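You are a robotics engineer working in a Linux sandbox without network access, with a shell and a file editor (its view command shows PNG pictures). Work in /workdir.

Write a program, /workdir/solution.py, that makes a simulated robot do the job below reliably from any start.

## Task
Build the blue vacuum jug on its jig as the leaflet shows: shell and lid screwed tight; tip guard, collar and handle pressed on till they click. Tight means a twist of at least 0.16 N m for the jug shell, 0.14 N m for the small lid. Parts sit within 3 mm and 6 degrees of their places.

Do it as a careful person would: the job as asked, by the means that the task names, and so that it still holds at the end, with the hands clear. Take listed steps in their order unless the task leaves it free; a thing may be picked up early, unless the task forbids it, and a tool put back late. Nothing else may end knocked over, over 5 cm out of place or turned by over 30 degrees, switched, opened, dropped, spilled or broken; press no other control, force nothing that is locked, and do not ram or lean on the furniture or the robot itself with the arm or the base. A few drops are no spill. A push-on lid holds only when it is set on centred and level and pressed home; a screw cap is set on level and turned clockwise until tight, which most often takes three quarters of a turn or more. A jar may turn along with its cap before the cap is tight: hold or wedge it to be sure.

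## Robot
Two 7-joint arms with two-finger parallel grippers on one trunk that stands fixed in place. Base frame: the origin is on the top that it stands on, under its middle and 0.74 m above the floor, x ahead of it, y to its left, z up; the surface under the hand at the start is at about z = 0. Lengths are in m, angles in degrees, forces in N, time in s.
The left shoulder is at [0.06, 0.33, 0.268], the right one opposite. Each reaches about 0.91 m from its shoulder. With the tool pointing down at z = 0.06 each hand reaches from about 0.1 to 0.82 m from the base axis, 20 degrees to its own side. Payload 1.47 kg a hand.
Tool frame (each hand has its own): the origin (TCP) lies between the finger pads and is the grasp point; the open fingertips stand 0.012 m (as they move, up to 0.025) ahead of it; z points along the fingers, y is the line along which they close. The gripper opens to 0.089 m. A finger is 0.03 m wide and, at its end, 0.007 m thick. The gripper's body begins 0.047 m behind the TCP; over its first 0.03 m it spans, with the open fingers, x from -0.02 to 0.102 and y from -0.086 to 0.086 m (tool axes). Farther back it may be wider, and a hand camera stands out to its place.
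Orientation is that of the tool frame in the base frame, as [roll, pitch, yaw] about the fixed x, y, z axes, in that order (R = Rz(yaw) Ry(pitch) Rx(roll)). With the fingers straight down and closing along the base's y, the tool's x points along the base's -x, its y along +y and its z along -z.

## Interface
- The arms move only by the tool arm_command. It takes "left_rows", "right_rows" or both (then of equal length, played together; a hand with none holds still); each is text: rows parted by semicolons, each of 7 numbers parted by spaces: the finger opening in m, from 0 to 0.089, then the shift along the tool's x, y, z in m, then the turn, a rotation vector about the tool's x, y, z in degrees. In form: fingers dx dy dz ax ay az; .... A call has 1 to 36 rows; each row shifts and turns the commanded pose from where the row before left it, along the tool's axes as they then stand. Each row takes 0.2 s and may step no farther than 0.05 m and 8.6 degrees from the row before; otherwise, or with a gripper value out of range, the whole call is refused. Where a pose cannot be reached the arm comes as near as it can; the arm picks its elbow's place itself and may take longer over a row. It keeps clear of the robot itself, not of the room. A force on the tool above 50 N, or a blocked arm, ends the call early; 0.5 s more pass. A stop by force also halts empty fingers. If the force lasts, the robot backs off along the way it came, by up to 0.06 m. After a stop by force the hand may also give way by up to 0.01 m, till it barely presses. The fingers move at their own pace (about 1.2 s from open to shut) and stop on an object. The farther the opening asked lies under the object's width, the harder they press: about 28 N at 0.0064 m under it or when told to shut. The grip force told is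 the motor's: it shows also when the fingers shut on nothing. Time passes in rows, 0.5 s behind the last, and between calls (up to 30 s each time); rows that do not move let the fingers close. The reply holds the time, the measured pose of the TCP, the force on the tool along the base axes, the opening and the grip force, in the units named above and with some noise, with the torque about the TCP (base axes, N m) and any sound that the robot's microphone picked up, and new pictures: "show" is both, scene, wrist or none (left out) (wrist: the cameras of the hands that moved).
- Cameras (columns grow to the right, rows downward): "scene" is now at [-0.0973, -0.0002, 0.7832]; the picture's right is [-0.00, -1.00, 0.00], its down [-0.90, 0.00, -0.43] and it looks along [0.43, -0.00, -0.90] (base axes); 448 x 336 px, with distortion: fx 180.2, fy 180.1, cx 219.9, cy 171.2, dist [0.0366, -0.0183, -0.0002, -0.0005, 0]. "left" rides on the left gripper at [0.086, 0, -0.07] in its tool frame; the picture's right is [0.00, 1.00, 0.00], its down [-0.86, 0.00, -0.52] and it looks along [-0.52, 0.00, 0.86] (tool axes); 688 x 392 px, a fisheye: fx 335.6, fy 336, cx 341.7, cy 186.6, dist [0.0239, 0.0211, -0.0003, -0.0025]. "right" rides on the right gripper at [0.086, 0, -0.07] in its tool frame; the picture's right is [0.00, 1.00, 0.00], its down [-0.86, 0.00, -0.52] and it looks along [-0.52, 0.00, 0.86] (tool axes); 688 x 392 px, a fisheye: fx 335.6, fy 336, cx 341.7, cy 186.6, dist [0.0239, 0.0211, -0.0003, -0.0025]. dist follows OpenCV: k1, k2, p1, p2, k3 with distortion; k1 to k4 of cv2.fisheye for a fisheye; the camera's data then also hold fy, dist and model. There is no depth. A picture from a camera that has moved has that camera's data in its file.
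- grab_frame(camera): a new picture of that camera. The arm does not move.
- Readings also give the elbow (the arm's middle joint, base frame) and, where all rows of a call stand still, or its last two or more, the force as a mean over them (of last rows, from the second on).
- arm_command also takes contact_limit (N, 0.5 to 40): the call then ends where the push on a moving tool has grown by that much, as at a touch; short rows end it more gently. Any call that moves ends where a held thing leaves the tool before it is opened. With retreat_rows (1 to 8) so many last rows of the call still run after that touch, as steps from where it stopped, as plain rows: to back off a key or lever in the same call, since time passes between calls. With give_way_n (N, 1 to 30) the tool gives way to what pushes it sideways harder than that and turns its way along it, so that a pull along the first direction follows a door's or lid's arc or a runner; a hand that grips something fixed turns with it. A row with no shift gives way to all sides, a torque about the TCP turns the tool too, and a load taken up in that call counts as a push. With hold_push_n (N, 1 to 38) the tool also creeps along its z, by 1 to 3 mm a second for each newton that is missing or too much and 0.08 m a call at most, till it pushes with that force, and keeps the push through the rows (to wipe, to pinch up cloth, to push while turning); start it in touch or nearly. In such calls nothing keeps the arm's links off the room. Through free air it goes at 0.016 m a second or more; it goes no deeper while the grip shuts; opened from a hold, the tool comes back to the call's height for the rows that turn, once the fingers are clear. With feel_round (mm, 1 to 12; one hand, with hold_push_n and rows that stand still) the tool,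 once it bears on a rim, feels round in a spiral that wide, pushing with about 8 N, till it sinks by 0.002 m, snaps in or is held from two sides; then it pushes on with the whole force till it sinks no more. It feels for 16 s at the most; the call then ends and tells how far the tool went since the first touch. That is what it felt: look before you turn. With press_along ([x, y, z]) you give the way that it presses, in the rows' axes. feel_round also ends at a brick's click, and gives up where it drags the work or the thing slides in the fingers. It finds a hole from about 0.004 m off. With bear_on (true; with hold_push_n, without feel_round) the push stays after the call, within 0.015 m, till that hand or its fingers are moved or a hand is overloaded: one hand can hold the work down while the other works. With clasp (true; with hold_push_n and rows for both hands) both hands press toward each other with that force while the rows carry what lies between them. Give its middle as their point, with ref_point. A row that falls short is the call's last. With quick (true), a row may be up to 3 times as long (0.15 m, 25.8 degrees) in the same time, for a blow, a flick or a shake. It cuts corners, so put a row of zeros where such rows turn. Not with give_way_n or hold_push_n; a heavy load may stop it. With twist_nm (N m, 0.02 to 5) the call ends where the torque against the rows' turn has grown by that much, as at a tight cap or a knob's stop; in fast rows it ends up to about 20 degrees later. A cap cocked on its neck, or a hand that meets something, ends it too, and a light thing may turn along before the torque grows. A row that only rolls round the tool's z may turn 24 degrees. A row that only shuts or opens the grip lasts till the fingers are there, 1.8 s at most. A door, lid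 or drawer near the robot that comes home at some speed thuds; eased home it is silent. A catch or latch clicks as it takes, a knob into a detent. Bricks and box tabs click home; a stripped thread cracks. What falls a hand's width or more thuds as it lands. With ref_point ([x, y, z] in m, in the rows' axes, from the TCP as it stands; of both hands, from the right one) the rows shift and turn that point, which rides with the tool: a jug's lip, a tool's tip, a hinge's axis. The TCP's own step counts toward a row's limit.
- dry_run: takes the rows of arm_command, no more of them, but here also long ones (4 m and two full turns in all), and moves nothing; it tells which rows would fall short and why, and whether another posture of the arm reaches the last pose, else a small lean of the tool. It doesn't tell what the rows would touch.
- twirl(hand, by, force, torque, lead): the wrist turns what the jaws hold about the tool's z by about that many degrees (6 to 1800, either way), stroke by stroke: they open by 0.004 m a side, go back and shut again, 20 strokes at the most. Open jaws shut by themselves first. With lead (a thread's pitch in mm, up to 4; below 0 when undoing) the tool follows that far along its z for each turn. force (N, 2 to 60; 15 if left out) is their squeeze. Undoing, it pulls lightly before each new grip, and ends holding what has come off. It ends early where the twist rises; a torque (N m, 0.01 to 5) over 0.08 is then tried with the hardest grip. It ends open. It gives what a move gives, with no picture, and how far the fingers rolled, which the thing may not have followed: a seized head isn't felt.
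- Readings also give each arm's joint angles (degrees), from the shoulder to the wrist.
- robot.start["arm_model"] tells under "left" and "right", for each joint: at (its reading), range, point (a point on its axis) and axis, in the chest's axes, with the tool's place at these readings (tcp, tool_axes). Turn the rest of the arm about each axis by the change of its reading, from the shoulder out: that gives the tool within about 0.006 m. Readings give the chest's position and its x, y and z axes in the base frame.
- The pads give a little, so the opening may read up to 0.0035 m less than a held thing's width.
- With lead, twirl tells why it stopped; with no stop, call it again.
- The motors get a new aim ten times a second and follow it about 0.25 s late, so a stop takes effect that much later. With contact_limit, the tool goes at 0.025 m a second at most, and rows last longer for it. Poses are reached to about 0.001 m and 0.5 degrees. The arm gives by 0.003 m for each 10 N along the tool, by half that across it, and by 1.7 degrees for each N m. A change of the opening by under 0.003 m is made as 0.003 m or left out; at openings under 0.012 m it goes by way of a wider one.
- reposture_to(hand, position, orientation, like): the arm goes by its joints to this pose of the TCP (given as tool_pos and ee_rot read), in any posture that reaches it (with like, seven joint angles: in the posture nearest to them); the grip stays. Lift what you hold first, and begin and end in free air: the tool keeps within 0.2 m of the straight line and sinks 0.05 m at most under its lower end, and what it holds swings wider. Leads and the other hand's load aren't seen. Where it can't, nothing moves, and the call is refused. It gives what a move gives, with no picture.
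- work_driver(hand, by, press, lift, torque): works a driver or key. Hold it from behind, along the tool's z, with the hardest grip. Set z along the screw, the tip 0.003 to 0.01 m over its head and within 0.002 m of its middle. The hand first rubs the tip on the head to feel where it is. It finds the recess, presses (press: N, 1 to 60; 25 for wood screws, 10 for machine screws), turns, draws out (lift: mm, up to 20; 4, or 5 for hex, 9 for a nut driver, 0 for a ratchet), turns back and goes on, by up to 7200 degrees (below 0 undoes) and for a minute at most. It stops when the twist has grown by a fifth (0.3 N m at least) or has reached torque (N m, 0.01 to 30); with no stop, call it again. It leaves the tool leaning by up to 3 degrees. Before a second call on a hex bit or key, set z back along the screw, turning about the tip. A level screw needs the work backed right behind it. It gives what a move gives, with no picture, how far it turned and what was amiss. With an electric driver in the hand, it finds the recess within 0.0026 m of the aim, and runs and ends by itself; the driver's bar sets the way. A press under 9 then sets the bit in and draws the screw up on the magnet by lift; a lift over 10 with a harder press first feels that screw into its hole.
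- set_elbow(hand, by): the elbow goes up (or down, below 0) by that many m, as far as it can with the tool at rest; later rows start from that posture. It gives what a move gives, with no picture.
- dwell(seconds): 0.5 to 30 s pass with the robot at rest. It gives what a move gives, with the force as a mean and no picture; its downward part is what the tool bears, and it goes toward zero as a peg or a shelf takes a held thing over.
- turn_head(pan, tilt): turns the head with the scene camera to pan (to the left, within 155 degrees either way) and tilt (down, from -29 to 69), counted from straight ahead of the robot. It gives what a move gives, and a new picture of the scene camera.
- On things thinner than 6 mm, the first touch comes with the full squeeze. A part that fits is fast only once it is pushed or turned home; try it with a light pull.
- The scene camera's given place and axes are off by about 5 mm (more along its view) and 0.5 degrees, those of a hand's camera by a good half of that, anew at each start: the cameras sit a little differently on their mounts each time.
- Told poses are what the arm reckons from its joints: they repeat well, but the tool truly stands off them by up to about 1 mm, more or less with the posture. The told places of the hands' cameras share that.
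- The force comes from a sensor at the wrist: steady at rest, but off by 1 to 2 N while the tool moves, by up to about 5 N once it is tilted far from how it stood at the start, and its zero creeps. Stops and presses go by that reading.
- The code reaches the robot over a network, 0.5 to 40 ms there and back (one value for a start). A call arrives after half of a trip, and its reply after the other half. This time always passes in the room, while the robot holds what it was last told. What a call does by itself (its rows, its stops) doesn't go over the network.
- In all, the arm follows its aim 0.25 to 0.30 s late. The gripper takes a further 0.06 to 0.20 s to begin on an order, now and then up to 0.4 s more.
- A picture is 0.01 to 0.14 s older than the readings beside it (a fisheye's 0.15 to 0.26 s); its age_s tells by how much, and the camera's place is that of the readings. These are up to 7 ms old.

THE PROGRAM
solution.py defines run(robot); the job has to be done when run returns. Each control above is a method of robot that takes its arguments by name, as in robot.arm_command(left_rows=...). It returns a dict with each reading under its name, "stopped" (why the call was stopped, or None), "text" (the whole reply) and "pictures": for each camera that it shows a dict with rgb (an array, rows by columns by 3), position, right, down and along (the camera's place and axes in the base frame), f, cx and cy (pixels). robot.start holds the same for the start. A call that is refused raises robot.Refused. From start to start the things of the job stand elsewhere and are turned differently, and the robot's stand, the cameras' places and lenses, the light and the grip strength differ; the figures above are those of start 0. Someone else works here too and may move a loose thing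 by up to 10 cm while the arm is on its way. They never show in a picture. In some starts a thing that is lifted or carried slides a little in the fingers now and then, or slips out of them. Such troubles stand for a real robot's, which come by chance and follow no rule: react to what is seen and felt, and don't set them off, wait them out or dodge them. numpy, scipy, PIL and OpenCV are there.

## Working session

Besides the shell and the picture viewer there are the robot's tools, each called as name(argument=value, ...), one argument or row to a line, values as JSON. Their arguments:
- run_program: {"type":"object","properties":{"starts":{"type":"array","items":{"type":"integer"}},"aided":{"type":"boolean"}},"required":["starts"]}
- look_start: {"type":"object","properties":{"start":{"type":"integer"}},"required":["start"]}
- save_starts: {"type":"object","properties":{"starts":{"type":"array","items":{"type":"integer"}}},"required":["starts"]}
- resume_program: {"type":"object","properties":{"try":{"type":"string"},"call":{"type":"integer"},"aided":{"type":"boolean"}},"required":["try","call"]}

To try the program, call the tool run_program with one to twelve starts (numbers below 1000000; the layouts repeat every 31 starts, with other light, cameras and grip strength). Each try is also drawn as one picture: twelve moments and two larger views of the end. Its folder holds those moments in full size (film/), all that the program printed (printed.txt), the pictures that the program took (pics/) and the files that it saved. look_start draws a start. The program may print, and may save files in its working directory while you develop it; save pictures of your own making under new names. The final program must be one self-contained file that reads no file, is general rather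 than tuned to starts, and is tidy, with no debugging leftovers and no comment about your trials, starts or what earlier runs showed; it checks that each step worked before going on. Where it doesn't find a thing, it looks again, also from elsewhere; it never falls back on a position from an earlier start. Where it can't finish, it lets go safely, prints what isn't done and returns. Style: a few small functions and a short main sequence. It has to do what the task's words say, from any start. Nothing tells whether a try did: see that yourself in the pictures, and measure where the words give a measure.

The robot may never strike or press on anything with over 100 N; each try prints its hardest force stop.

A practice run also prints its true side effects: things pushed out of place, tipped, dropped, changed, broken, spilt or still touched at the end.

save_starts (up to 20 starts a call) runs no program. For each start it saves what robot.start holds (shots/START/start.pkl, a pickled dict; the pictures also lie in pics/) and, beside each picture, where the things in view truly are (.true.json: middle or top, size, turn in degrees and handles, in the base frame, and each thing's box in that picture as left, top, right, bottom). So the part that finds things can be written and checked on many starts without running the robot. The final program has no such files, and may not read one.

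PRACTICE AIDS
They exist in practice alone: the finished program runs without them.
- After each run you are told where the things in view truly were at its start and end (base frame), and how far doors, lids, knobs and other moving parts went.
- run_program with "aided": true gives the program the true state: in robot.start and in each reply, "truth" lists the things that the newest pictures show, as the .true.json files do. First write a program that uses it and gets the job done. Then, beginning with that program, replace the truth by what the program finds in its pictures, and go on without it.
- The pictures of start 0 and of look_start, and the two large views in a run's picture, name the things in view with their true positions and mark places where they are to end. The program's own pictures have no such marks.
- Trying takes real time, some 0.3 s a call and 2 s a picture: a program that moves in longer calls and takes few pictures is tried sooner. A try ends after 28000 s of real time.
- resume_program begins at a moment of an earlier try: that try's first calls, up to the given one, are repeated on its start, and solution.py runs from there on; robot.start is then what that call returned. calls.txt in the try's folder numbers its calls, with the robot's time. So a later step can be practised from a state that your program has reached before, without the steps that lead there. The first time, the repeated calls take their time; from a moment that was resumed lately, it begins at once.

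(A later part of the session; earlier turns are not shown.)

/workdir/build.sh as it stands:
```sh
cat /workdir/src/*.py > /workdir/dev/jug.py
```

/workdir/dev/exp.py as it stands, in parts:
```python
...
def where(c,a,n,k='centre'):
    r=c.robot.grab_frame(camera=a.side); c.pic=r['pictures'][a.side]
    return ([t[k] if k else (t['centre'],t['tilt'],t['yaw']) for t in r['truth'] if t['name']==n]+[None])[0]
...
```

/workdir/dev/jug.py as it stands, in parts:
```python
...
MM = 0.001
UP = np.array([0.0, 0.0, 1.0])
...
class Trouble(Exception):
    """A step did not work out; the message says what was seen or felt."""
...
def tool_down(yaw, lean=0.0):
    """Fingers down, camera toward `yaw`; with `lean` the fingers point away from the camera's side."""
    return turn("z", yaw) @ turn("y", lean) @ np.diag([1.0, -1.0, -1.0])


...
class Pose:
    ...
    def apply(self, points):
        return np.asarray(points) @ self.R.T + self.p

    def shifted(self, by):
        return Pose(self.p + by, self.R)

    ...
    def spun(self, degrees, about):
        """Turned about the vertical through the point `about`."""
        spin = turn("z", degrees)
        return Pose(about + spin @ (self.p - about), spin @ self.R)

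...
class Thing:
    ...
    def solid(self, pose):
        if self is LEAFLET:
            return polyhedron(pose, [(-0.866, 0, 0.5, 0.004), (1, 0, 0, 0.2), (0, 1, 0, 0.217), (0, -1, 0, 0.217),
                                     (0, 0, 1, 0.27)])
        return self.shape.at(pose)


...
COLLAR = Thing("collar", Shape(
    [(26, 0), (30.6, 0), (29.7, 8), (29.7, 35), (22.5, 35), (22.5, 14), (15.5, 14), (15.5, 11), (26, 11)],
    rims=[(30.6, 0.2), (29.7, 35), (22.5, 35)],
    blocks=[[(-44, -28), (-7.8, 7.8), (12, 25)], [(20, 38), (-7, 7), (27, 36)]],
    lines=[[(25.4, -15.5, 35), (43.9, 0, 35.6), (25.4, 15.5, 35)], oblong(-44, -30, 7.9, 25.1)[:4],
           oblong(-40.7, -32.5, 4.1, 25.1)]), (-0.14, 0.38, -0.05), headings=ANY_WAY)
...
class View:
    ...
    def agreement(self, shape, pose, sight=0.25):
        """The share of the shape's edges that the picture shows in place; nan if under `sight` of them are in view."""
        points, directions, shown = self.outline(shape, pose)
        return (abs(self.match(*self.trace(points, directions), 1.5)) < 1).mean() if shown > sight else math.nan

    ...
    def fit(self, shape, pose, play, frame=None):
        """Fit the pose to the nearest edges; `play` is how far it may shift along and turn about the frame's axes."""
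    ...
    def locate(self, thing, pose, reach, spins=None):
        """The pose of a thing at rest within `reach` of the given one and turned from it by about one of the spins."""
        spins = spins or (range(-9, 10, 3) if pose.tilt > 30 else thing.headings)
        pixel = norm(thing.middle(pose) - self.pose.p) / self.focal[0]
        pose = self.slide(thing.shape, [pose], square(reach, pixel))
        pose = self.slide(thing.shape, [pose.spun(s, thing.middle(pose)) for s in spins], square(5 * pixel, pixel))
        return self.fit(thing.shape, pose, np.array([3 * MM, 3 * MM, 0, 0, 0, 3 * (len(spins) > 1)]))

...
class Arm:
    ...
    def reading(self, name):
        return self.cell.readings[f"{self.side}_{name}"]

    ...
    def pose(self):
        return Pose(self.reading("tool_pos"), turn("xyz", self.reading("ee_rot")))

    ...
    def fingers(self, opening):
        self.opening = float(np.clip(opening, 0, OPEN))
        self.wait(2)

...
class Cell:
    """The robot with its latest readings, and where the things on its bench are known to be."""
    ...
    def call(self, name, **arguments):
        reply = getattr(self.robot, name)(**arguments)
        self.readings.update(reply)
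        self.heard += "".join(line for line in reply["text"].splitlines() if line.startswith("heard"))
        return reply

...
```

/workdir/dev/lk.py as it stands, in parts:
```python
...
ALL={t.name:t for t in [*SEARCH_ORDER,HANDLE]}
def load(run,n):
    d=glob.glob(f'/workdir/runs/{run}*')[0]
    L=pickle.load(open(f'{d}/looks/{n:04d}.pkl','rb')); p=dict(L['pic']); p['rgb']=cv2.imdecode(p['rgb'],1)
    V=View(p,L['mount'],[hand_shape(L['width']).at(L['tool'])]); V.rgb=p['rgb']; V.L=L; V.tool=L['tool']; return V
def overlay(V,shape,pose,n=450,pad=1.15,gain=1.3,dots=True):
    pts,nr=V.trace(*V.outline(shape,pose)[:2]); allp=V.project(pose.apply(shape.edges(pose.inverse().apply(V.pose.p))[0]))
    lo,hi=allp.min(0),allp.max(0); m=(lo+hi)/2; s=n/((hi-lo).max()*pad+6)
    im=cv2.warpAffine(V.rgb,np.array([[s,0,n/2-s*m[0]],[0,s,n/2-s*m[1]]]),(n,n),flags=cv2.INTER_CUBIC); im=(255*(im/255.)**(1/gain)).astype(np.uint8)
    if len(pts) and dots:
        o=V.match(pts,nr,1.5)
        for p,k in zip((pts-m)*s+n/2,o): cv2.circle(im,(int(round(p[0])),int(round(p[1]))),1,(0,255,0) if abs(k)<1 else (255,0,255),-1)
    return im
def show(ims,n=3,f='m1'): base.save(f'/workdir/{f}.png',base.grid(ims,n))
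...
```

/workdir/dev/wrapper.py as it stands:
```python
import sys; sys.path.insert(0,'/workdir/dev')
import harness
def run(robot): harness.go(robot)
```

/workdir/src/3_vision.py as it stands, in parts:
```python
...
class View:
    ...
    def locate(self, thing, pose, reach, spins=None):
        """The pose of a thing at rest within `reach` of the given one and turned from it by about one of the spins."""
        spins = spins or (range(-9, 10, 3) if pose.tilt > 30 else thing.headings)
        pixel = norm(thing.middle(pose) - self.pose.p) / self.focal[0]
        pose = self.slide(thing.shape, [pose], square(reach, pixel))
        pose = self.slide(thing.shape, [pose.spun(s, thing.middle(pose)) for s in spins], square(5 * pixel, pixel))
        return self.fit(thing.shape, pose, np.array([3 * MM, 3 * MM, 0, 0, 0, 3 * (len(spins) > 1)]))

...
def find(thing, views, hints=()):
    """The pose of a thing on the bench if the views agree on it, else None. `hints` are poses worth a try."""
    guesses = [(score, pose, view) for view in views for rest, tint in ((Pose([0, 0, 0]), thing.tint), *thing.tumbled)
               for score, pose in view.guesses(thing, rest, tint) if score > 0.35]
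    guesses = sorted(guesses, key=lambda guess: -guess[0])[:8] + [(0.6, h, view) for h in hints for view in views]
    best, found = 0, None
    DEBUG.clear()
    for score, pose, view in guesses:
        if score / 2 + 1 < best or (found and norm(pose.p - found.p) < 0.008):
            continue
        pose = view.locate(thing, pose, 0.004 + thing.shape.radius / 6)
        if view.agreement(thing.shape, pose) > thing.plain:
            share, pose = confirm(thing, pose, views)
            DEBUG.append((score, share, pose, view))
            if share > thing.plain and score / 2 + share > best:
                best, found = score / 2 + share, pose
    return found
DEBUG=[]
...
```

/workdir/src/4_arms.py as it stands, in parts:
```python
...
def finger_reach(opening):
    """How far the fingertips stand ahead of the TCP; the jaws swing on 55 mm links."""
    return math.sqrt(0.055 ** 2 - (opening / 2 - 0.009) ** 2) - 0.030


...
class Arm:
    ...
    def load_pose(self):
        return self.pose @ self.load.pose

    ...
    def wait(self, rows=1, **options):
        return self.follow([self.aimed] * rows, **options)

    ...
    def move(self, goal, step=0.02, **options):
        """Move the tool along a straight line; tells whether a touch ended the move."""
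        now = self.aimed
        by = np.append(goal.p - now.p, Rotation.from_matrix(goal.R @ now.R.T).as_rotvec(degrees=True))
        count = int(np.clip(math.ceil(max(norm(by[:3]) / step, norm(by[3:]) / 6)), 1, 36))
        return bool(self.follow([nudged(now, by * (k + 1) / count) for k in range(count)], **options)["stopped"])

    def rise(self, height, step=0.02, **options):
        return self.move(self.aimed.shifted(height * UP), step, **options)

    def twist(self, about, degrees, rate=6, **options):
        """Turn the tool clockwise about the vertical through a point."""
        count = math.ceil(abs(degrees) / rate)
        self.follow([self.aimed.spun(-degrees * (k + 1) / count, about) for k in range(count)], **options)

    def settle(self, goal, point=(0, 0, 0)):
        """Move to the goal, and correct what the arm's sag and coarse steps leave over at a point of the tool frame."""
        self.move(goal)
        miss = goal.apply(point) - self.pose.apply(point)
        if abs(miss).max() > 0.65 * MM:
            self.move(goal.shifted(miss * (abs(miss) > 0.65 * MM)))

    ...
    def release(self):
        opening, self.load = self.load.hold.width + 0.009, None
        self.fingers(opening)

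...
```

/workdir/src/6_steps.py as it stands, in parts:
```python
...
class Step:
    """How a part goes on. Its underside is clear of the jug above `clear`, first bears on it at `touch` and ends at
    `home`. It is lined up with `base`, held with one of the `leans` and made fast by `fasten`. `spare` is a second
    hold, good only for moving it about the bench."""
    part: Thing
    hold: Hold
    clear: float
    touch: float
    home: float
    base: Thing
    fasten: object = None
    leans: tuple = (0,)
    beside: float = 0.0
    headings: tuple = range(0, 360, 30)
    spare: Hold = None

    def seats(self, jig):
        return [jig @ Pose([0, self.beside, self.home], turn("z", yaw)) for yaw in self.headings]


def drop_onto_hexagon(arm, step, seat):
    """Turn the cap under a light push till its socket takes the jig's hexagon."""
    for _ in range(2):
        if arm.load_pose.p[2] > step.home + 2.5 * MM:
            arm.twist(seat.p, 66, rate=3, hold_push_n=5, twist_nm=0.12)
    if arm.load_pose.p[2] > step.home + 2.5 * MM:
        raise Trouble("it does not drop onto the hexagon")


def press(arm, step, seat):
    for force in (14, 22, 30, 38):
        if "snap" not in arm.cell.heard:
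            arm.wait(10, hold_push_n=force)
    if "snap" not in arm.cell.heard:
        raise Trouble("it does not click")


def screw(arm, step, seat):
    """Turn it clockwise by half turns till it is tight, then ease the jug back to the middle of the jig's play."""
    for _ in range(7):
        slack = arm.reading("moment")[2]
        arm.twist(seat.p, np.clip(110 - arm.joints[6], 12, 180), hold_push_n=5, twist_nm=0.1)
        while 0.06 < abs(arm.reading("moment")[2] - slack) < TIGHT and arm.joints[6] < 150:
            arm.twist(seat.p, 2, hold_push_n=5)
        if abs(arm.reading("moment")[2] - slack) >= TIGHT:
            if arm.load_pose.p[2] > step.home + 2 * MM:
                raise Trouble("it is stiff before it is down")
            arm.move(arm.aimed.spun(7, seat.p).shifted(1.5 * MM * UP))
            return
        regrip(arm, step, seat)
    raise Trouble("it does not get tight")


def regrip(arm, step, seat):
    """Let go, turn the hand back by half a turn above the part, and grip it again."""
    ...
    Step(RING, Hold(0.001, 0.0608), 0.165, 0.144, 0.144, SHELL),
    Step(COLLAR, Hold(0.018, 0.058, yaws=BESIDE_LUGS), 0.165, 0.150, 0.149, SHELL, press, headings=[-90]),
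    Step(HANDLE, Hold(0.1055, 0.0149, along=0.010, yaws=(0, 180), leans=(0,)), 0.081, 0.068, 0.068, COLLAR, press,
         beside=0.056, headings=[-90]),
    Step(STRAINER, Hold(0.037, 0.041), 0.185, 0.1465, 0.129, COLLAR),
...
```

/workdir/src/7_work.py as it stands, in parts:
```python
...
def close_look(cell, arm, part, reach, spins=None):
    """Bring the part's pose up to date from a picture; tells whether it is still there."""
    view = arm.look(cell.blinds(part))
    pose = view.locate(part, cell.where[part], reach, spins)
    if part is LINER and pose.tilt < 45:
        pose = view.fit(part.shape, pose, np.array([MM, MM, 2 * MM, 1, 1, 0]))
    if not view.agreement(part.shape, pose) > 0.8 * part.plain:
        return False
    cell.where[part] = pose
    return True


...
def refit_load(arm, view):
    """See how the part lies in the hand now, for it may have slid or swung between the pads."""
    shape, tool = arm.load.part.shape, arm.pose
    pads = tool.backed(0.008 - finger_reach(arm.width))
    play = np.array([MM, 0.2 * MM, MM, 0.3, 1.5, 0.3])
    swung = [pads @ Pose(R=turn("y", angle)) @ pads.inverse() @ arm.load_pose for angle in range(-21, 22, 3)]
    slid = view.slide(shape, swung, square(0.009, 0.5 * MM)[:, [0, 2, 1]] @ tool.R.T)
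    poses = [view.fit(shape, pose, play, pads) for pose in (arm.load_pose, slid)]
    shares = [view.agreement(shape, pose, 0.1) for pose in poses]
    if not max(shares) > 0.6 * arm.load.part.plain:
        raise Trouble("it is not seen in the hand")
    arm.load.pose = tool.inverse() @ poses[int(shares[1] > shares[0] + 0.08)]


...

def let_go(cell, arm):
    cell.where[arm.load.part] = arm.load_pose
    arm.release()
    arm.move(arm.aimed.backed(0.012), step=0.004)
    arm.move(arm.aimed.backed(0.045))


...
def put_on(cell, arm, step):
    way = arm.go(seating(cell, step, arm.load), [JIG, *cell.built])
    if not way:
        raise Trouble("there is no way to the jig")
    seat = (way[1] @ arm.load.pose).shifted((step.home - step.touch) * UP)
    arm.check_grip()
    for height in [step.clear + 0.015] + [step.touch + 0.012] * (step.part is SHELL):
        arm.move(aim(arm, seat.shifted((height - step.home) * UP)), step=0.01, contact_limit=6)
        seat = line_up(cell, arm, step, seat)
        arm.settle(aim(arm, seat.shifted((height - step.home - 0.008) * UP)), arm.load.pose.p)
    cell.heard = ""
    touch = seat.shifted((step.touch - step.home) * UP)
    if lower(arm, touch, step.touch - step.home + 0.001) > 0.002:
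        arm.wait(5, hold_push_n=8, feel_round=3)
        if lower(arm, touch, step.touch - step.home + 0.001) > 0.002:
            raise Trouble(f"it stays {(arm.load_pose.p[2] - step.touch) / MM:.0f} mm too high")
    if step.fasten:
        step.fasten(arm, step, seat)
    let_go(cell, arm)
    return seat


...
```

```bash
cd /workdir && grep -B14 Traceback runs/042_start101/log.txt | cut -c1-250; echo; grep -A60 "STEP tip" runs/042_start106/log.txt | grep -v "^  File\|^    " | cut -c1-250
```

```text
 65  177s    . rep r 1  162.0 [0.33, -0.3599, 0.3597] [-180.0, 0.0, 0.1] q7 -6.2 F [0.2, -0.3, -0.2] M [0.04, 0.04, -0.01] w 0.0601 0.0 
 65  177s restage shell True [ 380. -500.    0.] t0.0 y-120.0
 65  179s take collar right lean 35 [ -9.  -2.   0. 145.  13.  71.  14.]
 66  181s    . arm r 2  165.4 [0.3299, -0.36, 0.3604] [179.9, 0.1, 0.0] q7 -6.2 F [0.1, -0.2, -0.1] M [0.03, 0.02, -0.01] w 0.0713 0.0 
 67  183s    . rep r 1  166.9 [0.3067, -0.3178, 0.0932] [179.9, 35.0, -31.3] q7 14.5 F [-0.1, -0.5, -1.6] M [0.14, 0.12, -0.03] w 0.0713 0.1 
 68  184s    . arm r 1 {'show': 'wrist'} 167.6 [0.307, -0.3181, 0.0936] [-180.0, 34.8, -31.2] q7 14.4 F [0.3, -0.4, -1.4] M [0.11, 0.15, -0.02] w 0.0713 0.1 
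 68  185s close_look collar True [0.64] [ 275.1 -298.1    0. ] t0.0 y-70.4 | err [ 2.1 -1.1  0. ] truth t0 y-71.0
 69  186s    . arm r 1  169.1 [0.3051, -0.3155, 0.0894] [-180.0, 34.8, -30.7] q7 14.2 F [-0.5, 0.2, -1.8] M [0.06, 0.07, -0.01] w 0.0713 0.1 
 70  188s    . arm r 6 {'contact_limit': 8} 171.7 [0.2785, -0.3005, 0.0468] [-180.0, 34.9, -30.7] q7 13.0 F [0.2, -0.4, -1.7] M [0.12, 0.15, -0.02] w 0.0713 0.1 
 71  189s    . arm r 1  172.4 [0.2771, -0.2994, 0.0443] [-180.0, 34.8, -30.7] q7 13.0 F [-0.3, -0.3, -1.5] M [0.11, 0.07, -0.04] w 0.0713 0.1 
 72  189s    . arm r 1  173.2 [0.2783, -0.2994, 0.0442] [-180.0, 34.8, -30.7] q7 13.0 F [-0.5, -0.2, -1.9] M [0.11, 0.08, -0.03] w 0.0713 0.1 
 73  191s    . arm r 1 {'show': 'wrist'} 173.9 [0.2783, -0.2994, 0.0442] [-180.0, 34.8, -30.7] q7 13.0 F [-0.5, -0.2, -1.9] M [0.11, 0.08, -0.03] w 0.0713 0.1 
 73  191s close_look collar False [0.39] [ 275.1 -298.1    0. ] t0.0 y-70.4 | err [ 2.1 -1.1  0. ] truth t0 y-71.0
 73  191s restage TROUBLE it is not between the fingers [0.39]
 73  191s Traceback (most recent call last):

106  251s === STEP tip guard
106  254s take tip guard left lean 0 [  5.   5.   0. 137.   0.  38.  45.]
107  257s    . arm l 2  224.7 [0.3297, 0.3603, 0.3594] [-180.0, 0.0, -0.2] q7 -6.3 F [0.0, 0.3, -0.1] M [-0.04, 0.01, -0.02] w 0.0276 0.1 
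108  259s    . rep l 1  226.5 [0.4839, 0.2957, 0.0884] [-179.8, 0.1, 40.1] q7 45.2 F [-0.1, 0.3, -0.2] M [-0.04, 0.01, -0.01] w 0.0276 0.1 
109  260s    . arm l 1 {'show': 'wrist'} 227.2 [0.4841, 0.296, 0.0889] [-179.9, -0.1, 40.1] q7 45.1 F [0.0, 0.5, -0.2] M [-0.06, 0.0, -0.01] w 0.0276 0.1 
109  260s close_look tip guard True [0.96] [485.3 292.5   0. ] t0.0 y0.0 | err [ 0.3  0.5 -0.4] truth t0 y-15.0
110  261s    . arm l 1  228.1 [0.4857, 0.2928, 0.0835] [-179.9, -0.1, 40.1] q7 45.6 F [0.1, 0.3, 0.0] M [-0.05, 0.02, 0.0] w 0.0276 0.1 
111  263s    . arm l 6 {'contact_limit': 8} 230.7 [0.4853, 0.2927, 0.0317] [-179.9, 0.0, 40.1] q7 46.1 F [0.1, 0.3, 0.1] M [-0.05, 0.02, -0.01] w 0.0276 0.0 
112  264s    . arm l 1  231.4 [0.4852, 0.2924, 0.0286] [-179.9, 0.0, 40.1] q7 46.1 F [-0.2, 0.1, 0.1] M [-0.02, -0.03, -0.01] w 0.0276 0.0 
113  265s    . arm l 1 {'show': 'wrist'} 232.2 [0.4853, 0.2923, 0.0288] [-179.9, -0.1, 40.1] q7 46.1 F [0.0, 0.3, 0.2] M [-0.05, 0.01, 0.0] w 0.0276 0.1 
113  265s close_look tip guard True [0.81] [485.7 292.4   0. ] t0.0 y0.0 | err [ 0.7  0.4 -0.4] truth t0 y-15.0
114  266s    . arm l 1  233.0 [0.4853, 0.2923, 0.0288] [-179.9, -0.1, 40.1] q7 46.1 F [-0.2, 0.3, -0.1] M [-0.05, -0.02, -0.01] w 0.0276 0.1 
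115  268s    . arm l 2  234.9 [0.4853, 0.2924, 0.0288] [-179.9, -0.1, 40.1] q7 46.1 F [0.0, 0.2, 0.1] M [-0.02, -0.01, 0.0] w 0.0148 21.0 
116  270s    . arm l 4  236.2 [0.4854, 0.2924, 0.0448] [-179.9, 0.0, 40.1] q7 45.9 F [0.1, 0.1, -0.4] M [-0.01, 0.01, -0.01] w 0.0148 21.0 
117  272s    . arm l 4  237.6 [0.4853, 0.2925, 0.0894] [-179.9, -0.1, 40.1] q7 45.5 F [0.0, 0.0, -0.3] M [0.0, 0.01, -0.01] w 0.0148 21.1 
118  274s    . rep l 1  238.6 [0.4849, 0.2222, 0.1393] [-179.8, -0.1, 40.1] q7 54.6 F [0.0, 0.1, -0.3] M [-0.01, 0.0, -0.01] w 0.0148 21.0 
119  277s    . rep l 1  241.1 [0.2801, 0.0106, 0.1006] [180.0, -0.2, -49.9] q7 5.2 F [0.1, 0.2, -0.2] M [-0.02, 0.03, -0.01] w 0.0148 21.3 
120  280s    . arm l 3 {'contact_limit': 6} 243.4 [0.2802, 0.0102, 0.0761] [180.0, -0.2, -49.9] q7 5.7 F [0.2, 0.3, -0.1] M [-0.04, 0.04, -0.01] w 0.0148 21.4 
121  282s    . arm l 1 {'show': 'wrist'} 244.1 [0.2802, 0.0103, 0.076] [180.0, -0.2, -49.9] q7 5.6 F [0.2, 0.3, 0.1] M [-0.04, 0.04, -0.01] w 0.0148 20.9 
121  282s refit tip guard [0.81, 0.87] moved [-1.2  0.2 -0.1] [-0.1 -2.1  0. ] | err [-0.5  0.8 -0.2] truth t0 y-105.0
121  282s line_up [0.76] [280.1  10.2  22.5] t0.0 y-90.0 shift [ 0.4 -0.2  0. ]
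122  284s    . arm l 1  245.3 [0.2805, 0.0099, 0.0677] [-180.0, -2.0, -49.9] q7 5.9 F [0.0, 0.5, -0.1] M [-0.07, 0.01, -0.01] w 0.0148 21.0 
123  287s    . arm l 5 {'contact_limit': 4} 247.1 [0.2804, 0.01, 0.0519] [-180.0, -2.0, -49.9] q7 6.4 F [-0.4, 0.5, 0.9] M [-0.05, -0.01, -0.01] w 0.0148 21.0 ["stopped in row 5 (left hand): the force on the tool changed by as much as was asked; the 
123  287s lower 0.2
124  292s    . arm l 10 {'hold_push_n': 14} 249.7 [0.2806, 0.0095, 0.0514] [-180.0, -2.0, -50.0] q7 6.4 F [-4.2, 6.1, 15.3] M [0.07, 0.09, -0.01] w 0.0148 20.7 
125  298s    . arm l 10 {'hold_push_n': 22} 252.2 [0.2818, 0.0083, 0.0476] [180.0, -2.1, -50.0] q7 6.7 F [-3.9, 6.8, 20.9] M [0.12, 0.12, -0.02] w 0.0144 20.4 
126  304s    . arm l 10 {'hold_push_n': 30} 254.7 [0.2817, 0.0084, 0.047] [180.0, -1.7, -50.0] q7 6.6 F [-5.9, 10.0, 29.3] M [0.39, 0.33, -0.05] w 0.0144 20.5 ['heard: snap']
127  308s    . arm l 2  256.6 [0.2816, 0.0084, 0.0476] [180.0, -1.6, -50.1] q7 6.5 F [0.3, 0.3, 0.8] M [-0.05, 0.02, -0.02] w 0.0241 0.1 
128  311s    . arm l 4  257.9 [0.281, 0.0096, 0.0473] [-179.9, -2.3, -50.1] q7 6.8 F [0.2, -0.3, 2.8] M [-0.05, -0.02, 0.01] w 0.0241 0.5 
128  311s Traceback (most recent call last):
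jug.Trouble: the left hand was stopped: it fell short

128  311s END
```

```bash
cd /workdir && cat > solution.py <<'E'
import sys,re; sys.path.insert(0,'/workdir/dev')
import harness, pickle
from jug import *
def run(robot):
    c=Cell(robot); a=c.arms[0]
    def P(t): print(t,((a.pose.p-g.p)*1000).round(1),a.reading('ee_rot'),a.reading('force'),a.reading('moment'),c.readings['t'],c.readings['stopped'] or '')
    def rows(r,n=1,**k): c.call('arm_command',left_rows='; '.join([f'0 {r} 0 0 0']*n),**k)
    a.fingers(0)
    for test in range(3):
        g=Pose([0.28,0.01,0.017+0.0245],tool_down(-55))
        c.call('reposture_to',hand='left',position=[0.28,0.01,0.07],orientation=[180,0,-55]); rows('0 0 0.004',9,contact_limit=4); P('touch')
        if test==0:
            rows('0 0 0',10,hold_push_n=20); P('push'); c.call('dwell',seconds=1); P('dwell'); rows('0 0 0',2); P('still'); rows('0 0 0',5,hold_push_n=20); P('push')
        if test==1:
            rows('0 0 0',10,hold_push_n=20,give_way_n=1); P('push gw'); rows('0 0 0',10,hold_push_n=30,give_way_n=1); P('push gw')
        if test==2:
            for k in range(4): rows('-0.001 0 0.002'); P('rows')
        for k in range(5): rows('0 0 -0.002'); P('up')
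        rows('0 0 -0.02')
E
```

```text
(no output)
```

run_program(
  starts=[106],
  aided=true,
)

```text
start 106: the program ran to its end; ended at 42 s after 35 calls; force stops 0; side effects: none; picture: runs/043_start106/film.png
truly, at the start (base frame, m): small base cap middle [0.219, 0.377, 0.01], turned -154.0 degrees; rubber cushion middle [0.374, -0.073, 0.006], turned 129.0 degrees; glass liner middle [0.405, 0.28, 0.072], turned -90.0 degrees; neck gasket middle [0.345, 0.382, 0.006], turned 75.0 degrees; trim ring middle [0.128, 0.052, 0.002], turned 159.0 degrees; short strainer middle [0.416, -0.374, 0.021], turned 96.0 degrees; tip guard middle [0.485, 0.292, 0.006], turned -15.0 degrees; jug shell middle [0.396, 0.129, 0.043], turned -13.0 degrees; spout collar middle [0.288, -0.137, 0.018], turned 1.0 degrees; jug handle middle [0.415, -0.251, 0.064], turned 90.0 degrees; small lid middle [0.229, -0.301, 0.016], turned 43.0 degrees; leaflet middle [0.584, 0.01, 0.133], turned -90.0 degrees
truly, at the end (base frame, m): small base cap middle [0.219, 0.377, 0.01], turned -154.0 degrees; rubber cushion middle [0.374, -0.073, 0.006], turned 129.0 degrees; glass liner middle [0.405, 0.28, 0.072], turned -90.0 degrees; neck gasket middle [0.345, 0.382, 0.006], turned 75.0 degrees; trim ring middle [0.128, 0.052, 0.002], turned 159.0 degrees; short strainer middle [0.416, -0.374, 0.021], turned 96.0 degrees; tip guard middle [0.485, 0.292, 0.006], turned -15.0 degrees; jug shell middle [0.396, 0.129, 0.043], turned -13.0 degrees; spout collar middle [0.288, -0.137, 0.018], turned 1.0 degrees; jug handle middle [0.415, -0.251, 0.064], turned 90.0 degrees; small lid middle [0.229, -0.301, 0.016], turned 43.0 degrees; leaflet middle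 [0.584, 0.01, 0.133], turned -90.0 degrees
 0.5] [-180.0, 0.1, -54.9] [-5.6, 7.8, 21.0] [0.17, 0.11, 0.0] 11.9 
still [ 0.2 -0.3  0.5] [-180.0, 0.1, -54.9] [-5.3, 7.9, 20.9] [0.15, 0.14, 0.0] 12.8 
push [ 0.2 -0.3  0.5] [-180.0, 0.1, -54.9] [-5.5, 7.7, 20.8] [0.17, 0.12, 0.0] 14.3 
up [0.  0.1 0.6] [-180.0, 0.1, -54.9] [-3.8, 5.5, 14.4] [0.11, 0.11, 0.0] 15.1 
up [0.  0.1 0.6] [-180.0, 0.0, -54.9] [-2.8, 4.0, 11.6] [0.1, 0.1, 0.0] 15.8 
up [0.  0.1 0.6] [-180.0, 0.0, -54.9] [-1.4, 2.0, 6.6] [0.07, 0.08, 0.0] 16.6 
up [0.  0.1 0.6] [-180.0, 0.0, -54.9] [0.0, -0.1, 0.7] [-0.01, 0.02, 0.0] 17.3 
up [-0.1  0.1  3.6] [-180.0, -0.1, -54.9] [0.0, 0.1, 0.5] [-0.02, 0.0, -0.01] 18.1 
touch [ 0.1 -0.3  0.7] [-180.0, 0.0, -54.9] [-0.1, 0.2, 1.1] [0.01, 0.01, -0.01] 21.9 stopped in row 9 (left hand): the force on the tool changed by as much as was asked; the commanded pose now lies on the row's line, as far along as the tool got
push gw [ 0.1 -0.3  0.6] [-180.0, 0.1, -54.9] [-0.7, 1.2, 21.5] [0.03, 0.01, 0.0] 24.4 
push gw [ 0.2 -0.3  0.6] [-180.0, 0.1, -54.9] [0.2, 0.7, 29.9] [-0.03, -0.02, -0.02] 27.0 
up [-1.1  1.   0.7] [-179.9, 0.0, -54.9] [0.7, -0.4, 24.2] [-0.05, 0.04, 0.0] 27.7 
up [-1.1  1.   0.7] [-179.9, 0.0, -54.9] [1.2, -1.2, 22.0] [-0.06, 0.01, 0.01] 28.5 
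up [-1.1  1.   0.7] [-179.9, 0.0, -54.9] [2.4, -3.2, 16.9] [-0.1, -0.04, 0.0] 29.2 
up [-1.1  1.   0.8] [-179.9, 0.0, -54.9] [3.8, -5.3, 11.6] [-0.15, -0.07, -0.01] 30.0 
up [-1.8  2.2  0.9] [-180.0, 0.1, -54.9] [3.1, -4.4, 8.9] [-0.17, -0.12, 0.0] 30.7 
touch [ 0.2 -0.1  0.9] [-180.0, 0.2, -54.9] [-0.2, 0.3, 0.9] [0.01, 0.0, 0.0] 34.5 stopped in row 9 (left hand): the force on the tool changed by as much as was asked; the commanded pose now lies on the row's line, as far along as the tool got
rows [ 0.2 -0.1  0.9] [-180.0, -0.1, -54.9] [0.5, 0.1, 3.9] [0.02, -0.02, -0.01] 35.3 
rows [ 0.2 -0.1  0.9] [-180.0, -0.1, -54.9] [-0.4, -0.5, 7.8] [0.08, 0.04, 0.0] 36.0 
rows [ 0.1 -0.1  0.9] [180.0, -0.3, -54.9] [0.1, -0.2, 11.4] [0.09, 0.02, 0.0] 36.8 
rows [ 0.2 -0.1  0.9] [180.0, -0.2, -54.9] [-1.0, 1.5, 16.3] [0.15, 0.07, -0.01] 37.5 
up [0.1 0.  0.9] [-180.0, -0.4, -54.9] [0.1, -1.9, 10.7] [0.05, 0.03, 0.02] 38.3 
up [-0.1  0.4  1. ] [-180.0, -0.4, -54.9] [1.2, -2.9, 5.9] [-0.03, 0.0, 0.01] 39.0 
up [-0.9  1.6  0.7] [-180.0, -0.2, -54.9] [1.1, -1.6, 3.1] [0.01, 0.0, -0.01] 39.8 
up [-2.3  3.7  0.7] [-180.0, 0.0, -54.9] [-0.1, -0.4, 0.8] [0.02, -0.02, -0.01] 40.5 
up [-2.3  3.8  2.8] [-180.0, 0.0, -54.9] [-0.1, -0.1, 0.0] [0.01, 0.0, -0.01] 41.2
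```

```bash
cd /workdir/dev && python - <<'E'
from lk import *
ims=[]
for n in (68,73):
    V=load('042_start101',n); p=V.L['where']['collar']; V.blinds+=[ALL[k].solid(v) for k,v in V.L['where'].items() if k!='collar']
    a=V.locate(COLLAR,p,0.01 if n==68 else .003,None if n==68 else [0]); ims.append(overlay(V,COLLAR.shape,a))
    for pz in (0.3,1):
        b=V.fit(COLLAR.shape,a,np.array([3*MM,3*MM,pz*MM,0,0,3])); print(n,pz,a.p,b.p,b.yaw,V.agreement(COLLAR.shape,a),V.agreement(COLLAR.shape,b),V.L['truth']['spout collar']['centre'])
    ims+=[overlay(V,COLLAR.shape,b),overlay(V,COLLAR.shape,b,dots=False)]
show(ims)
E
```

```text
68 0.3 [ 0.2751 -0.2981  0.    ] [ 0.2748 -0.298  -0.0002] -70.6479520916101 0.6386138613861386 0.6732673267326733 [0.273, -0.297, 0.018]
68 1 [ 0.2751 -0.2981  0.    ] [ 0.2746 -0.2979 -0.0005] -70.83453428343402 0.6386138613861386 0.7093596059113301 [0.273, -0.297, 0.018]
73 0.3 [ 0.2749 -0.2981  0.    ] [ 0.2758 -0.2984  0.0004] -69.21420297226086 0.3862433862433862 0.5767195767195767 [0.273, -0.297, 0.018]
73 1 [ 0.2749 -0.2981  0.    ] [ 0.2759 -0.2985  0.0004] -69.11284205067322 0.3862433862433862 0.5714285714285714 [0.273, -0.297, 0.018]
```

View /workdir/m1.png

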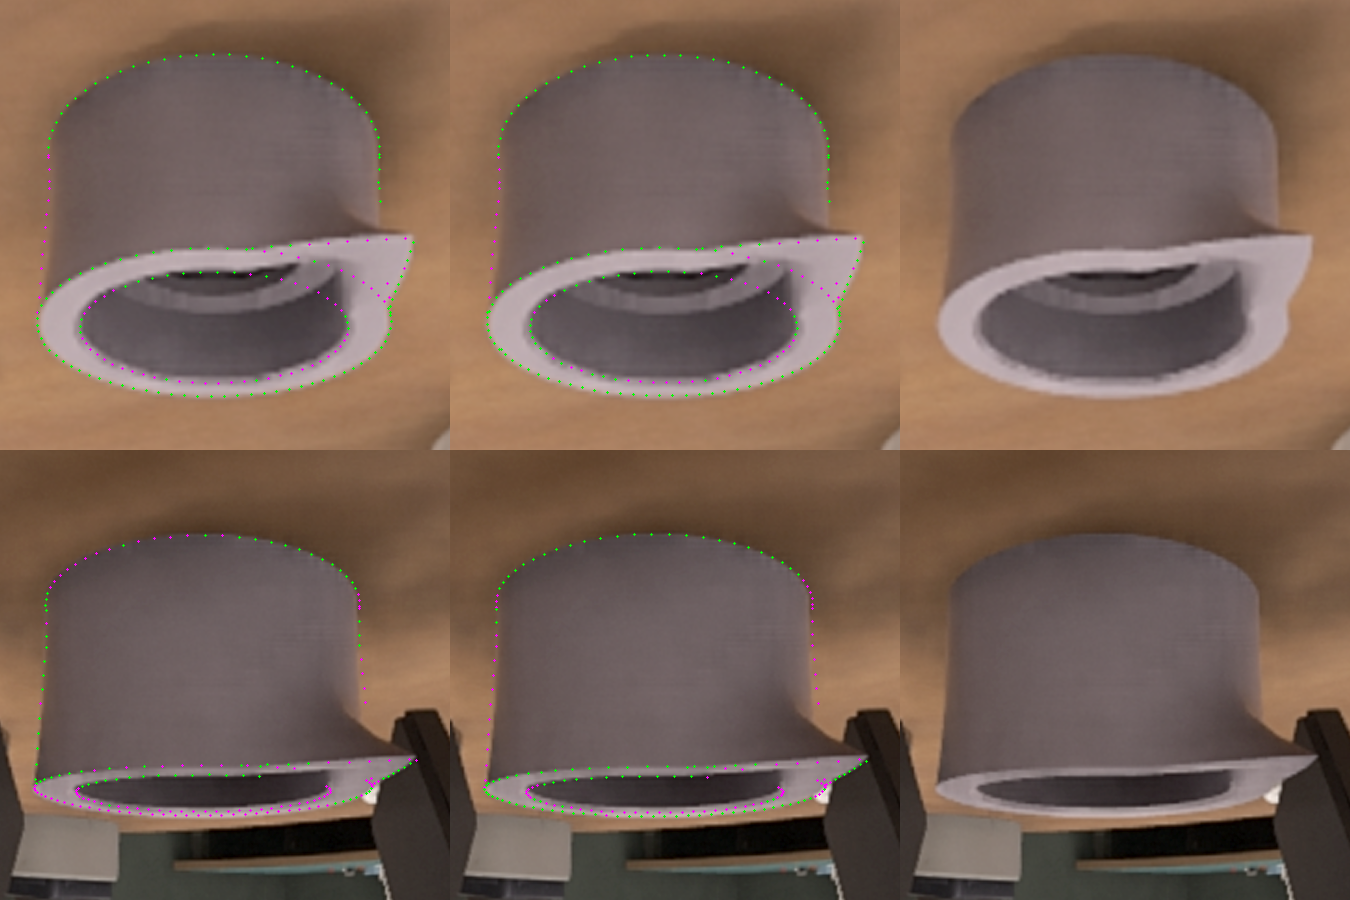

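```bash
cd /workdir
python - <<'E'
def sub(f,a,b,n=1):
    s=open(f).read(); assert a in s,(f,a); open(f,'w').write(s.replace(a,b) if n==0 else s.replace(a,b,n))
f='src/4_arms.py'
sub(f,'''    def twist(self''','''    def push(self, force, **options):
        """Push along the fingers with that force, giving way to the sides."""
        self.wait(8, hold_push_n=force, give_way_n=1, **options)

    def twist(self''')
sub('src/3_vision.py','np.array([3 * MM, 3 * MM, 0, 0, 0, 3 * (len(spins) > 1)])','np.array([3 * MM, 3 * MM, 0.3 * MM, 0, 0, 3 * (len(spins) > 1)])')
sub('src/3_vision.py','''                best, found = score / 2 + share, pose
''','''                best, found = score / 2 + share, pose
''')
f='src/6_steps.py'
s=open(f).read()
i=s.index('def press('); j=s.index('def screw(')
s=s[:i]+'''def clicks(arm, forces, sink):
    """Push harder and harder till there is a click, or till the hand has sunk that far without one."""
    start = arm.pose.p[2]
    for force in forces:
        if "snap" not in arm.cell.heard and arm.pose.p[2] > start - sink:
            arm.push(force)
    arm.push(1)
    return "snap" in arm.cell.heard


def press(arm, step, seat):
    """Push the part home in the grip. Where it slides in the fingers instead, push on its top with their tips."""
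    if clicks(arm, (12, 18, 24, 30, 36), 0.003):
        return
    load, pose = arm.load, arm.load_pose
    opening, along = step.pushed_by
    tips = seat.apply([along, 0, step.part.shape.height])
    top = Pose(tips + finger_reach(opening) * UP, tool_down(arm.pose.yaw))
    arm.release()
    arm.rise(top.p[2] + 0.008 - arm.pose.p[2], step=0.006)
    arm.fingers(opening)
    arm.settle(top.shifted(0.006 * UP))
    arm.rise(-0.008, step=0.004, contact_limit=4)
    if not clicks(arm, (20, 30, 38), 0.004):
        raise Trouble("it does not click")


'''+s[j:]
s=s.replace('''    spare: Hold = None
''','''    spare: Hold = None
    pushed_by: tuple = (0.0, 0.0)
''').replace('SHELL, press, headings=[-90]),','SHELL, press, headings=[-90], pushed_by=(0.046, 0)),').replace('beside=0.056, headings=[-90]),','beside=0.056, headings=[-90], pushed_by=(0, 0.013)),')
s=s.replace('''            arm.move(arm.aimed.spun(7, seat.p).shifted(1.5 * MM * UP))
''','''            arm.wait(5, hold_push_n=1)
            arm.move(arm.aimed.spun(7, seat.p).shifted(1.5 * MM * UP))
''').replace('''        regrip(arm, step, seat)
''','''        arm.push(1)
        regrip(arm, step, seat)
''').replace('''    if arm.load_pose.p[2] > step.home + 2.5 * MM:
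        raise Trouble("it does not drop''','''            arm.push(1)
    if arm.load_pose.p[2] > step.home + 2.5 * MM:
        raise Trouble("it does not drop''').replace('''    load, pose = arm.load, arm.load_pose
''','')
open(f,'w').write(s)
f='src/7_work.py'
sub(f,'''    cell.where[arm.load.part] = arm.load_pose
    arm.release()
''','''    if arm.load:
        arm.release()
''')
sub(f,'''    let_go(cell, arm)
    return seat''','''    let_go(cell, arm)
    cell.where[step.part] = seat
    return seat''')
sub(f,'''    play = np.array([MM, 0.2 * MM, MM, 0.3, 1.5, 0.3])
''','''    play = np.array([MM, 0.2 * MM, MM, 0.3, 1.5, 0.3])
''')
sub(f,'poses = [view.fit(shape, pose, play, pads) for pose in (arm.load_pose, slid)]','poses = [view.fit(shape, arm.load_pose, play / 5, pads), view.fit(shape, slid, play, pads)]')
sub(f,'shares[0] + 0.08','shares[0] + 0.12')
sub(f,'''if not view.agreement(part.shape, pose) > 0.8 * part.plain:''','''if not view.agreement(part.shape, pose) > 0.6 * part.plain:''')
sub(f,'''        arm.wait(5, hold_push_n=8, feel_round=3)
''','''        arm.wait(5, hold_push_n=8, feel_round=3)
        arm.push(1)
''')
E
sh build.sh; cp dev/wrapper.py solution.py
```

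```text
(no output)
```

run_program(
  starts=[101,106],
  aided=true,
)

```text
start 101: the program ran to its end; ended at 353 s after 179 calls; force stops 0; side effects: asm base is still touched; asm cushion is still touched; picture: runs/044_start101/film.png
truly, at the start (base frame, m): small base cap middle [0.369, -0.106, 0.01], turned 72.0 degrees; rubber cushion middle [0.162, 0.303, 0.006], turned -57.0 degrees; glass liner middle [0.485, 0.311, 0.068], turned -117.0 degrees; neck gasket middle [0.402, 0.184, 0.006], turned -55.0 degrees; trim ring middle [0.245, -0.168, 0.002], turned -58.0 degrees; short strainer middle [0.189, -0.011, 0.021], turned 99.0 degrees; tip guard middle [0.323, 0.163, 0.006], turned -1.0 degrees; jug shell middle [0.204, 0.224, 0.043], turned 94.0 degrees; spout collar middle [0.273, -0.297, 0.018], turned -71.0 degrees; jug handle middle [0.415, -0.251, 0.064], turned 90.0 degrees; small lid middle [0.496, -0.39, 0.016], turned 126.0 degrees; leaflet middle [0.566, 0.015, 0.133], turned -89.0 degrees
truly, at the end (base frame, m): small base cap middle [0.279, 0.01, 0.022], turned 30.0 degrees; rubber cushion middle [0.28, 0.008, 0.035], turned -119.0 degrees; glass liner middle [0.485, 0.311, 0.068], turned -117.0 degrees; neck gasket middle [0.402, 0.184, 0.006], turned -55.0 degrees; trim ring middle [0.245, -0.168, 0.002], turned -58.0 degrees; short strainer middle [0.189, -0.011, 0.021], turned 99.0 degrees; tip guard middle [0.279, 0.01, 0.028], turned -5.0 degrees; jug shell middle [0.378, -0.501, 0.068], turned 13.0 degrees; spout collar middle [0.297, -0.359, 0.018], turned -60.0 degrees; jug handle middle [0.415, -0.251, 0.064], turned 90.0 degrees; small lid middle [0.496, -0.39, 0.016], turned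 126.0 degrees; leaflet middle [0.566, 0.015, 0.133], turned -89.0 degrees
moving the shell to a free place
moving the collar to a free place
moving the cushion to a free place
EXC Trouble('the left hand was stopped: stopped in row 5 (left hand): it sank and bears again, or is held from two sides; the commanded pose is now the measured one')

start 106: the program ran to its end; ended at 336 s after 174 calls; force stops 0; side effects: asm base is still touched; asm cushion is still touched; picture: runs/044_start106/film.png
truly, at the start (base frame, m): small base cap middle [0.219, 0.377, 0.01], turned -154.0 degrees; rubber cushion middle [0.374, -0.073, 0.006], turned 129.0 degrees; glass liner middle [0.405, 0.28, 0.072], turned -90.0 degrees; neck gasket middle [0.345, 0.382, 0.006], turned 75.0 degrees; trim ring middle [0.128, 0.052, 0.002], turned 159.0 degrees; short strainer middle [0.416, -0.374, 0.021], turned 96.0 degrees; tip guard middle [0.485, 0.292, 0.006], turned -15.0 degrees; jug shell middle [0.396, 0.129, 0.043], turned -13.0 degrees; spout collar middle [0.288, -0.137, 0.018], turned 1.0 degrees; jug handle middle [0.415, -0.251, 0.064], turned 90.0 degrees; small lid middle [0.229, -0.301, 0.016], turned 43.0 degrees; leaflet middle [0.584, 0.01, 0.133], turned -90.0 degrees
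truly, at the end (base frame, m): small base cap middle [0.281, 0.01, 0.022], turned 150.0 degrees; rubber cushion middle [0.282, 0.008, 0.035], turned 133.0 degrees; glass liner middle [0.405, 0.28, 0.072], turned -90.0 degrees; neck gasket middle [0.345, 0.382, 0.006], turned 75.0 degrees; trim ring middle [0.128, 0.052, 0.002], turned 159.0 degrees; short strainer middle [0.416, -0.374, 0.021], turned 96.0 degrees; tip guard middle [0.281, 0.01, 0.028], turned -96.0 degrees; jug shell middle [0.28, -0.46, 0.068], turned -78.0 degrees; spout collar middle [0.288, -0.137, 0.018], turned 1.0 degrees; jug handle middle [0.415, -0.251, 0.064], turned 90.0 degrees; small lid middle [0.475, -0.497, 0.016], turned -30.0 degrees; leaflet middle [0.584, 0.01, 0.133], turned -90.0 degrees
moving the shell to a free place
moving the base cap to a free place
moving the lid to a free place
EXC Trouble('the left hand was stopped: stopped in row 5 (left hand): it sank and bears again, or is held from two sides; the commanded pose is now the measured one')
```

```bash
cd /workdir && cat > dev/lc.sh <<'E'
#!/bin/sh
# usage: lc.sh run from to  -> compact log between call numbers
f=$(ls -d /workdir/runs/$1*|head -1)/log.txt
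awk -v a=$2 -v b=$3 '$1+0>=a && $1+0<=b && $2 ~ /s$/' $f | sed -E "s/ +[0-9]+s +\. / /; s/'//g; s/contact_limit/cl/; s/hold_push_n/hp/; s/give_way_n/gw/; s/\{show: wrist\}/LOOK/; s/, /,/g; s/stopped in row [0-9]+ \([a-z]+ hand\): //; s/the force on the tool changed.*/TOUCH/; s/; the commanded.*//; s/q7 /q/; s/ +/ /g" | cut -c1-${4:-190}
E
chmod +x dev/lc.sh; dev/lc.sh 044_start101 105 140 | grep -A12 "refit tip"; dev/lc.sh 044_start101 166 180; echo; dev/lc.sh 044_start106 110 174 | grep -A12 "refit tip\|refit cush"
```

```text
166 arm l 1 LOOK 321.9 [0.304,0.4401,0.0272] [-179.9,0.0,29.8] q6.1 F [0.1,-0.2,0.0] M [0.02,0.01,-0.01] w 0.0476 0.0 
166 386s close_look cushion True [0.72] [303.8 439.9 0.1] t0.0 y30.0 | err [-0.2 -1.1 -0.1] truth t0 y-26.0
167 arm l 1 322.8 [0.3041,0.4401,0.0272] [-179.9,0.0,29.8] q6.1 F [0.1,-0.1,-0.1] M [0.01,0.01,-0.01] w 0.0476 0.1 
168 arm l 2 324.1 [0.3041,0.4401,0.0273] [-179.9,0.0,29.8] q6.1 F [0.2,-0.3,0.1] M [0.02,0.01,-0.01] w 0.0344 4.5 
169 arm l 4 325.5 [0.3035,0.4402,0.0429] [-179.9,0.0,29.8] q6.1 F [0.1,-0.1,-0.3] M [0.01,0.01,-0.01] w 0.0344 4.4 
170 arm l 4 326.8 [0.3037,0.4396,0.0872] [-179.8,0.0,29.8] q6.2 F [0.0,0.2,-0.4] M [-0.02,-0.01,-0.01] w 0.0344 4.5 
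171 rep l 1 329.3 [0.2809,0.0098,0.1515] [-179.9,-0.1,-59.5] q-4.4 F [0.0,0.2,-0.4] M [-0.04,-0.01,-0.01] w 0.0344 4.7 
172 rep l 1 330.3 [0.2814,0.0095,0.1009] [180.0,0.1,-59.9] q-4.7 F [-0.1,-0.1,-0.2] M [0.0,-0.01,-0.02] w 0.0344 4.5 
173 arm l 3 {cl: 6} 331.8 [0.2807,0.0103,0.0763] [180.0,0.0,-60.0] q-4.4 F [-0.1,0.1,-0.1] M [-0.02,-0.01,-0.01] w 0.0344 5.0 
174 arm l 1 LOOK 332.6 [0.2807,0.0102,0.0766] [180.0,0.0,-59.9] q-4.4 F [-0.1,0.2,0.0] M [-0.04,-0.01,-0.01] w 0.0344 4.3 
174 403s refit cushion [0.61,0.86] moved [-2.1 0.1 2.7] [ 0. -2.8 -0. ] | err [-1.6 2.2 -2.5] truth t0 y-116.0
174 404s line_up [0.67] [280. 10. 22.] t0.0 y-59.8 shift [-0.8 -0.2 0. ]
175 arm l 1 333.9 [0.2808,0.009,0.0716] [-180.0,-2.7,-59.9] q-4.8 F [0.2,0.1,-0.2] M [-0.01,0.02,-0.01] w 0.0344 4.3 
176 arm l 6 {cl: 4} 335.5 [0.2808,0.0093,0.0598] [-180.0,-2.7,-59.9] q-4.8 F [-0.2,0.1,-0.1] M [-0.02,-0.04,-0.01] w 0.0344 4.8 ["TOUCH
177 arm l 3 {cl: 4} 336.5 [0.2812,0.0087,0.0587] [-180.0,-2.7,-59.9] q-4.7 F [0.0,0.1,-0.1] M [-0.02,0.0,-0.01] w 0.0344 4.3 ["TOUCH
178 arm l 2 {cl: 4} 337.5 [0.2812,0.0092,0.0577] [-180.0,-2.7,-59.9] q-4.8 F [0.1,0.0,-0.4] M [-0.01,0.01,-0.01] w 0.0351 6.3 ["TOUCH
178 411s lower 5.7
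179 arm l 5 {hp: 8,feel_round: 3} 352.7 [0.2807,0.0064,0.0468] [-179.9,-2.0,-58.9] q-2.7 F [0.7,0.7,0.9] M [-0.04,0.04,-0.02] w 0.0351 6.3 [the left tool went since the first touch: [0.0002,
179 449s Traceback (most recent call last):
179 449s END

123 282s refit tip guard [0.53,0.69] moved [-2.8 0.1 1.7] [-0. 11.4 -0. ] | err [-2.2 2.5 -2.1] truth t0 y-105.0
123 282s line_up [0.74] [280.1 10.3 22.5] t0.0 y-90.0 shift [ 0.4 -0. 0. ]
124 arm l 2 251.0 [0.2846,0.004,0.0684] [180.0,11.5,-50.0] q4.3 F [1.3,-0.1,-0.1] M [0.02,0.2,0.01] w 0.0148 21.1 
125 arm l 5 {cl: 4} 252.5 [0.2847,0.0044,0.0509] [180.0,11.5,-50.0] q4.2 F [0.8,-0.1,0.1] M [0.05,0.23,0.02] w 0.0148 20.7 
125 287s lower -1.3
126 arm l 8 {hp: 12,gw: 1} 254.7 [0.2846,0.0048,0.0503] [179.9,11.0,-50.0] q4.1 F [1.4,-1.3,12.7] M [0.09,0.29,0.03] w 0.0144 20.1 
127 arm l 8 {hp: 18,gw: 1} 256.8 [0.2843,0.0051,0.0495] [-180.0,10.6,-49.9] q4.3 F [3.1,-2.5,17.5] M [0.11,0.25,0.02] w 0.0144 20.3 
128 arm l 8 {hp: 24,gw: 1} 259.0 [0.2842,0.0052,0.0488] [-179.9,9.5,-49.8] q4.7 F [3.7,-1.6,24.7] M [0.03,0.15,0.0] w 0.0144 20.9 [heard: snap]
129 arm l 8 {hp: 1,gw: 1} 261.1 [0.2836,0.0063,0.0488] [180.0,9.2,-49.9] q4.5 F [3.1,-1.5,1.5] M [-0.06,0.09,0.02] w 0.0144 20.9 
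130 arm l 2 262.5 [0.2825,0.0067,0.049] [180.0,9.3,-50.0] q4.5 F [1.6,-0.7,3.1] M [0.0,0.16,0.01] w 0.0237 0.0 
131 arm l 4 263.8 [0.284,0.0056,0.0607] [180.0,9.3,-49.9] q4.4 F [1.5,-0.1,-0.4] M [0.03,0.23,0.02] w 0.0241 0.2 
132 arm l 3 265.1 [0.2892,-0.0003,0.1045] [180.0,9.4,-49.9] q4.4 F [1.2,-0.2,-0.3] M [0.04,0.19,0.01] w 0.0241 0.0 
133 arm l 1 LOOK 265.8 [0.2891,-0.0003,0.1042] [180.0,9.4,-49.9] q4.4 F [1.2,-0.1,-0.3] M [0.03,0.18,0.01] w 0.0241 0.2 
--
169 375s refit cushion [0.68,0.8] moved [-0.9 0.1 0.6] [-0. 0.4 -0. ] | err [-1.1 1.7 -0.4] truth t0 y129.0
169 375s line_up [0.75] [279.7 10.8 22. ] t0.0 y-0.0 shift [-0.1 0.5 0. ]
170 arm l 1 324.0 [0.2806,0.0091,0.0688] [-179.8,0.4,-60.0] q-4.0 F [0.1,0.5,-0.4] M [-0.06,0.02,-0.01] w 0.0348 4.8 
171 arm l 6 {cl: 4} 325.5 [0.2815,0.0086,0.0587] [-179.8,0.4,-60.0] q-3.7 F [0.1,0.4,-0.2] M [-0.04,0.04,-0.02] w 0.0348 4.6 ["TOUCH
172 arm l 3 {cl: 4} 326.6 [0.2808,0.009,0.0564] [-179.8,0.4,-60.0] q-3.7 F [0.1,0.3,-0.6] M [-0.04,0.02,-0.02] w 0.0352 5.5 ["TOUCH
173 arm l 2 {cl: 4} 327.6 [0.281,0.009,0.0548] [-179.8,0.4,-60.0] q-3.6 F [0.4,0.3,-0.4] M [-0.04,0.06,-0.02] w 0.0352 5.7 ["TOUCH
173 383s lower 5.2
174 arm l 5 {hp: 8,feel_round: 3} 335.8 [0.282,0.0083,0.047] [179.7,0.6,-59.8] q-4.1 F [-0.1,0.9,2.3] M [-0.05,0.1,-0.01] w 0.0352 5.4 [the left tool went since the first touch: [0.0006,0.0,
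174 403s Traceback (most recent call last):
174 403s END
```

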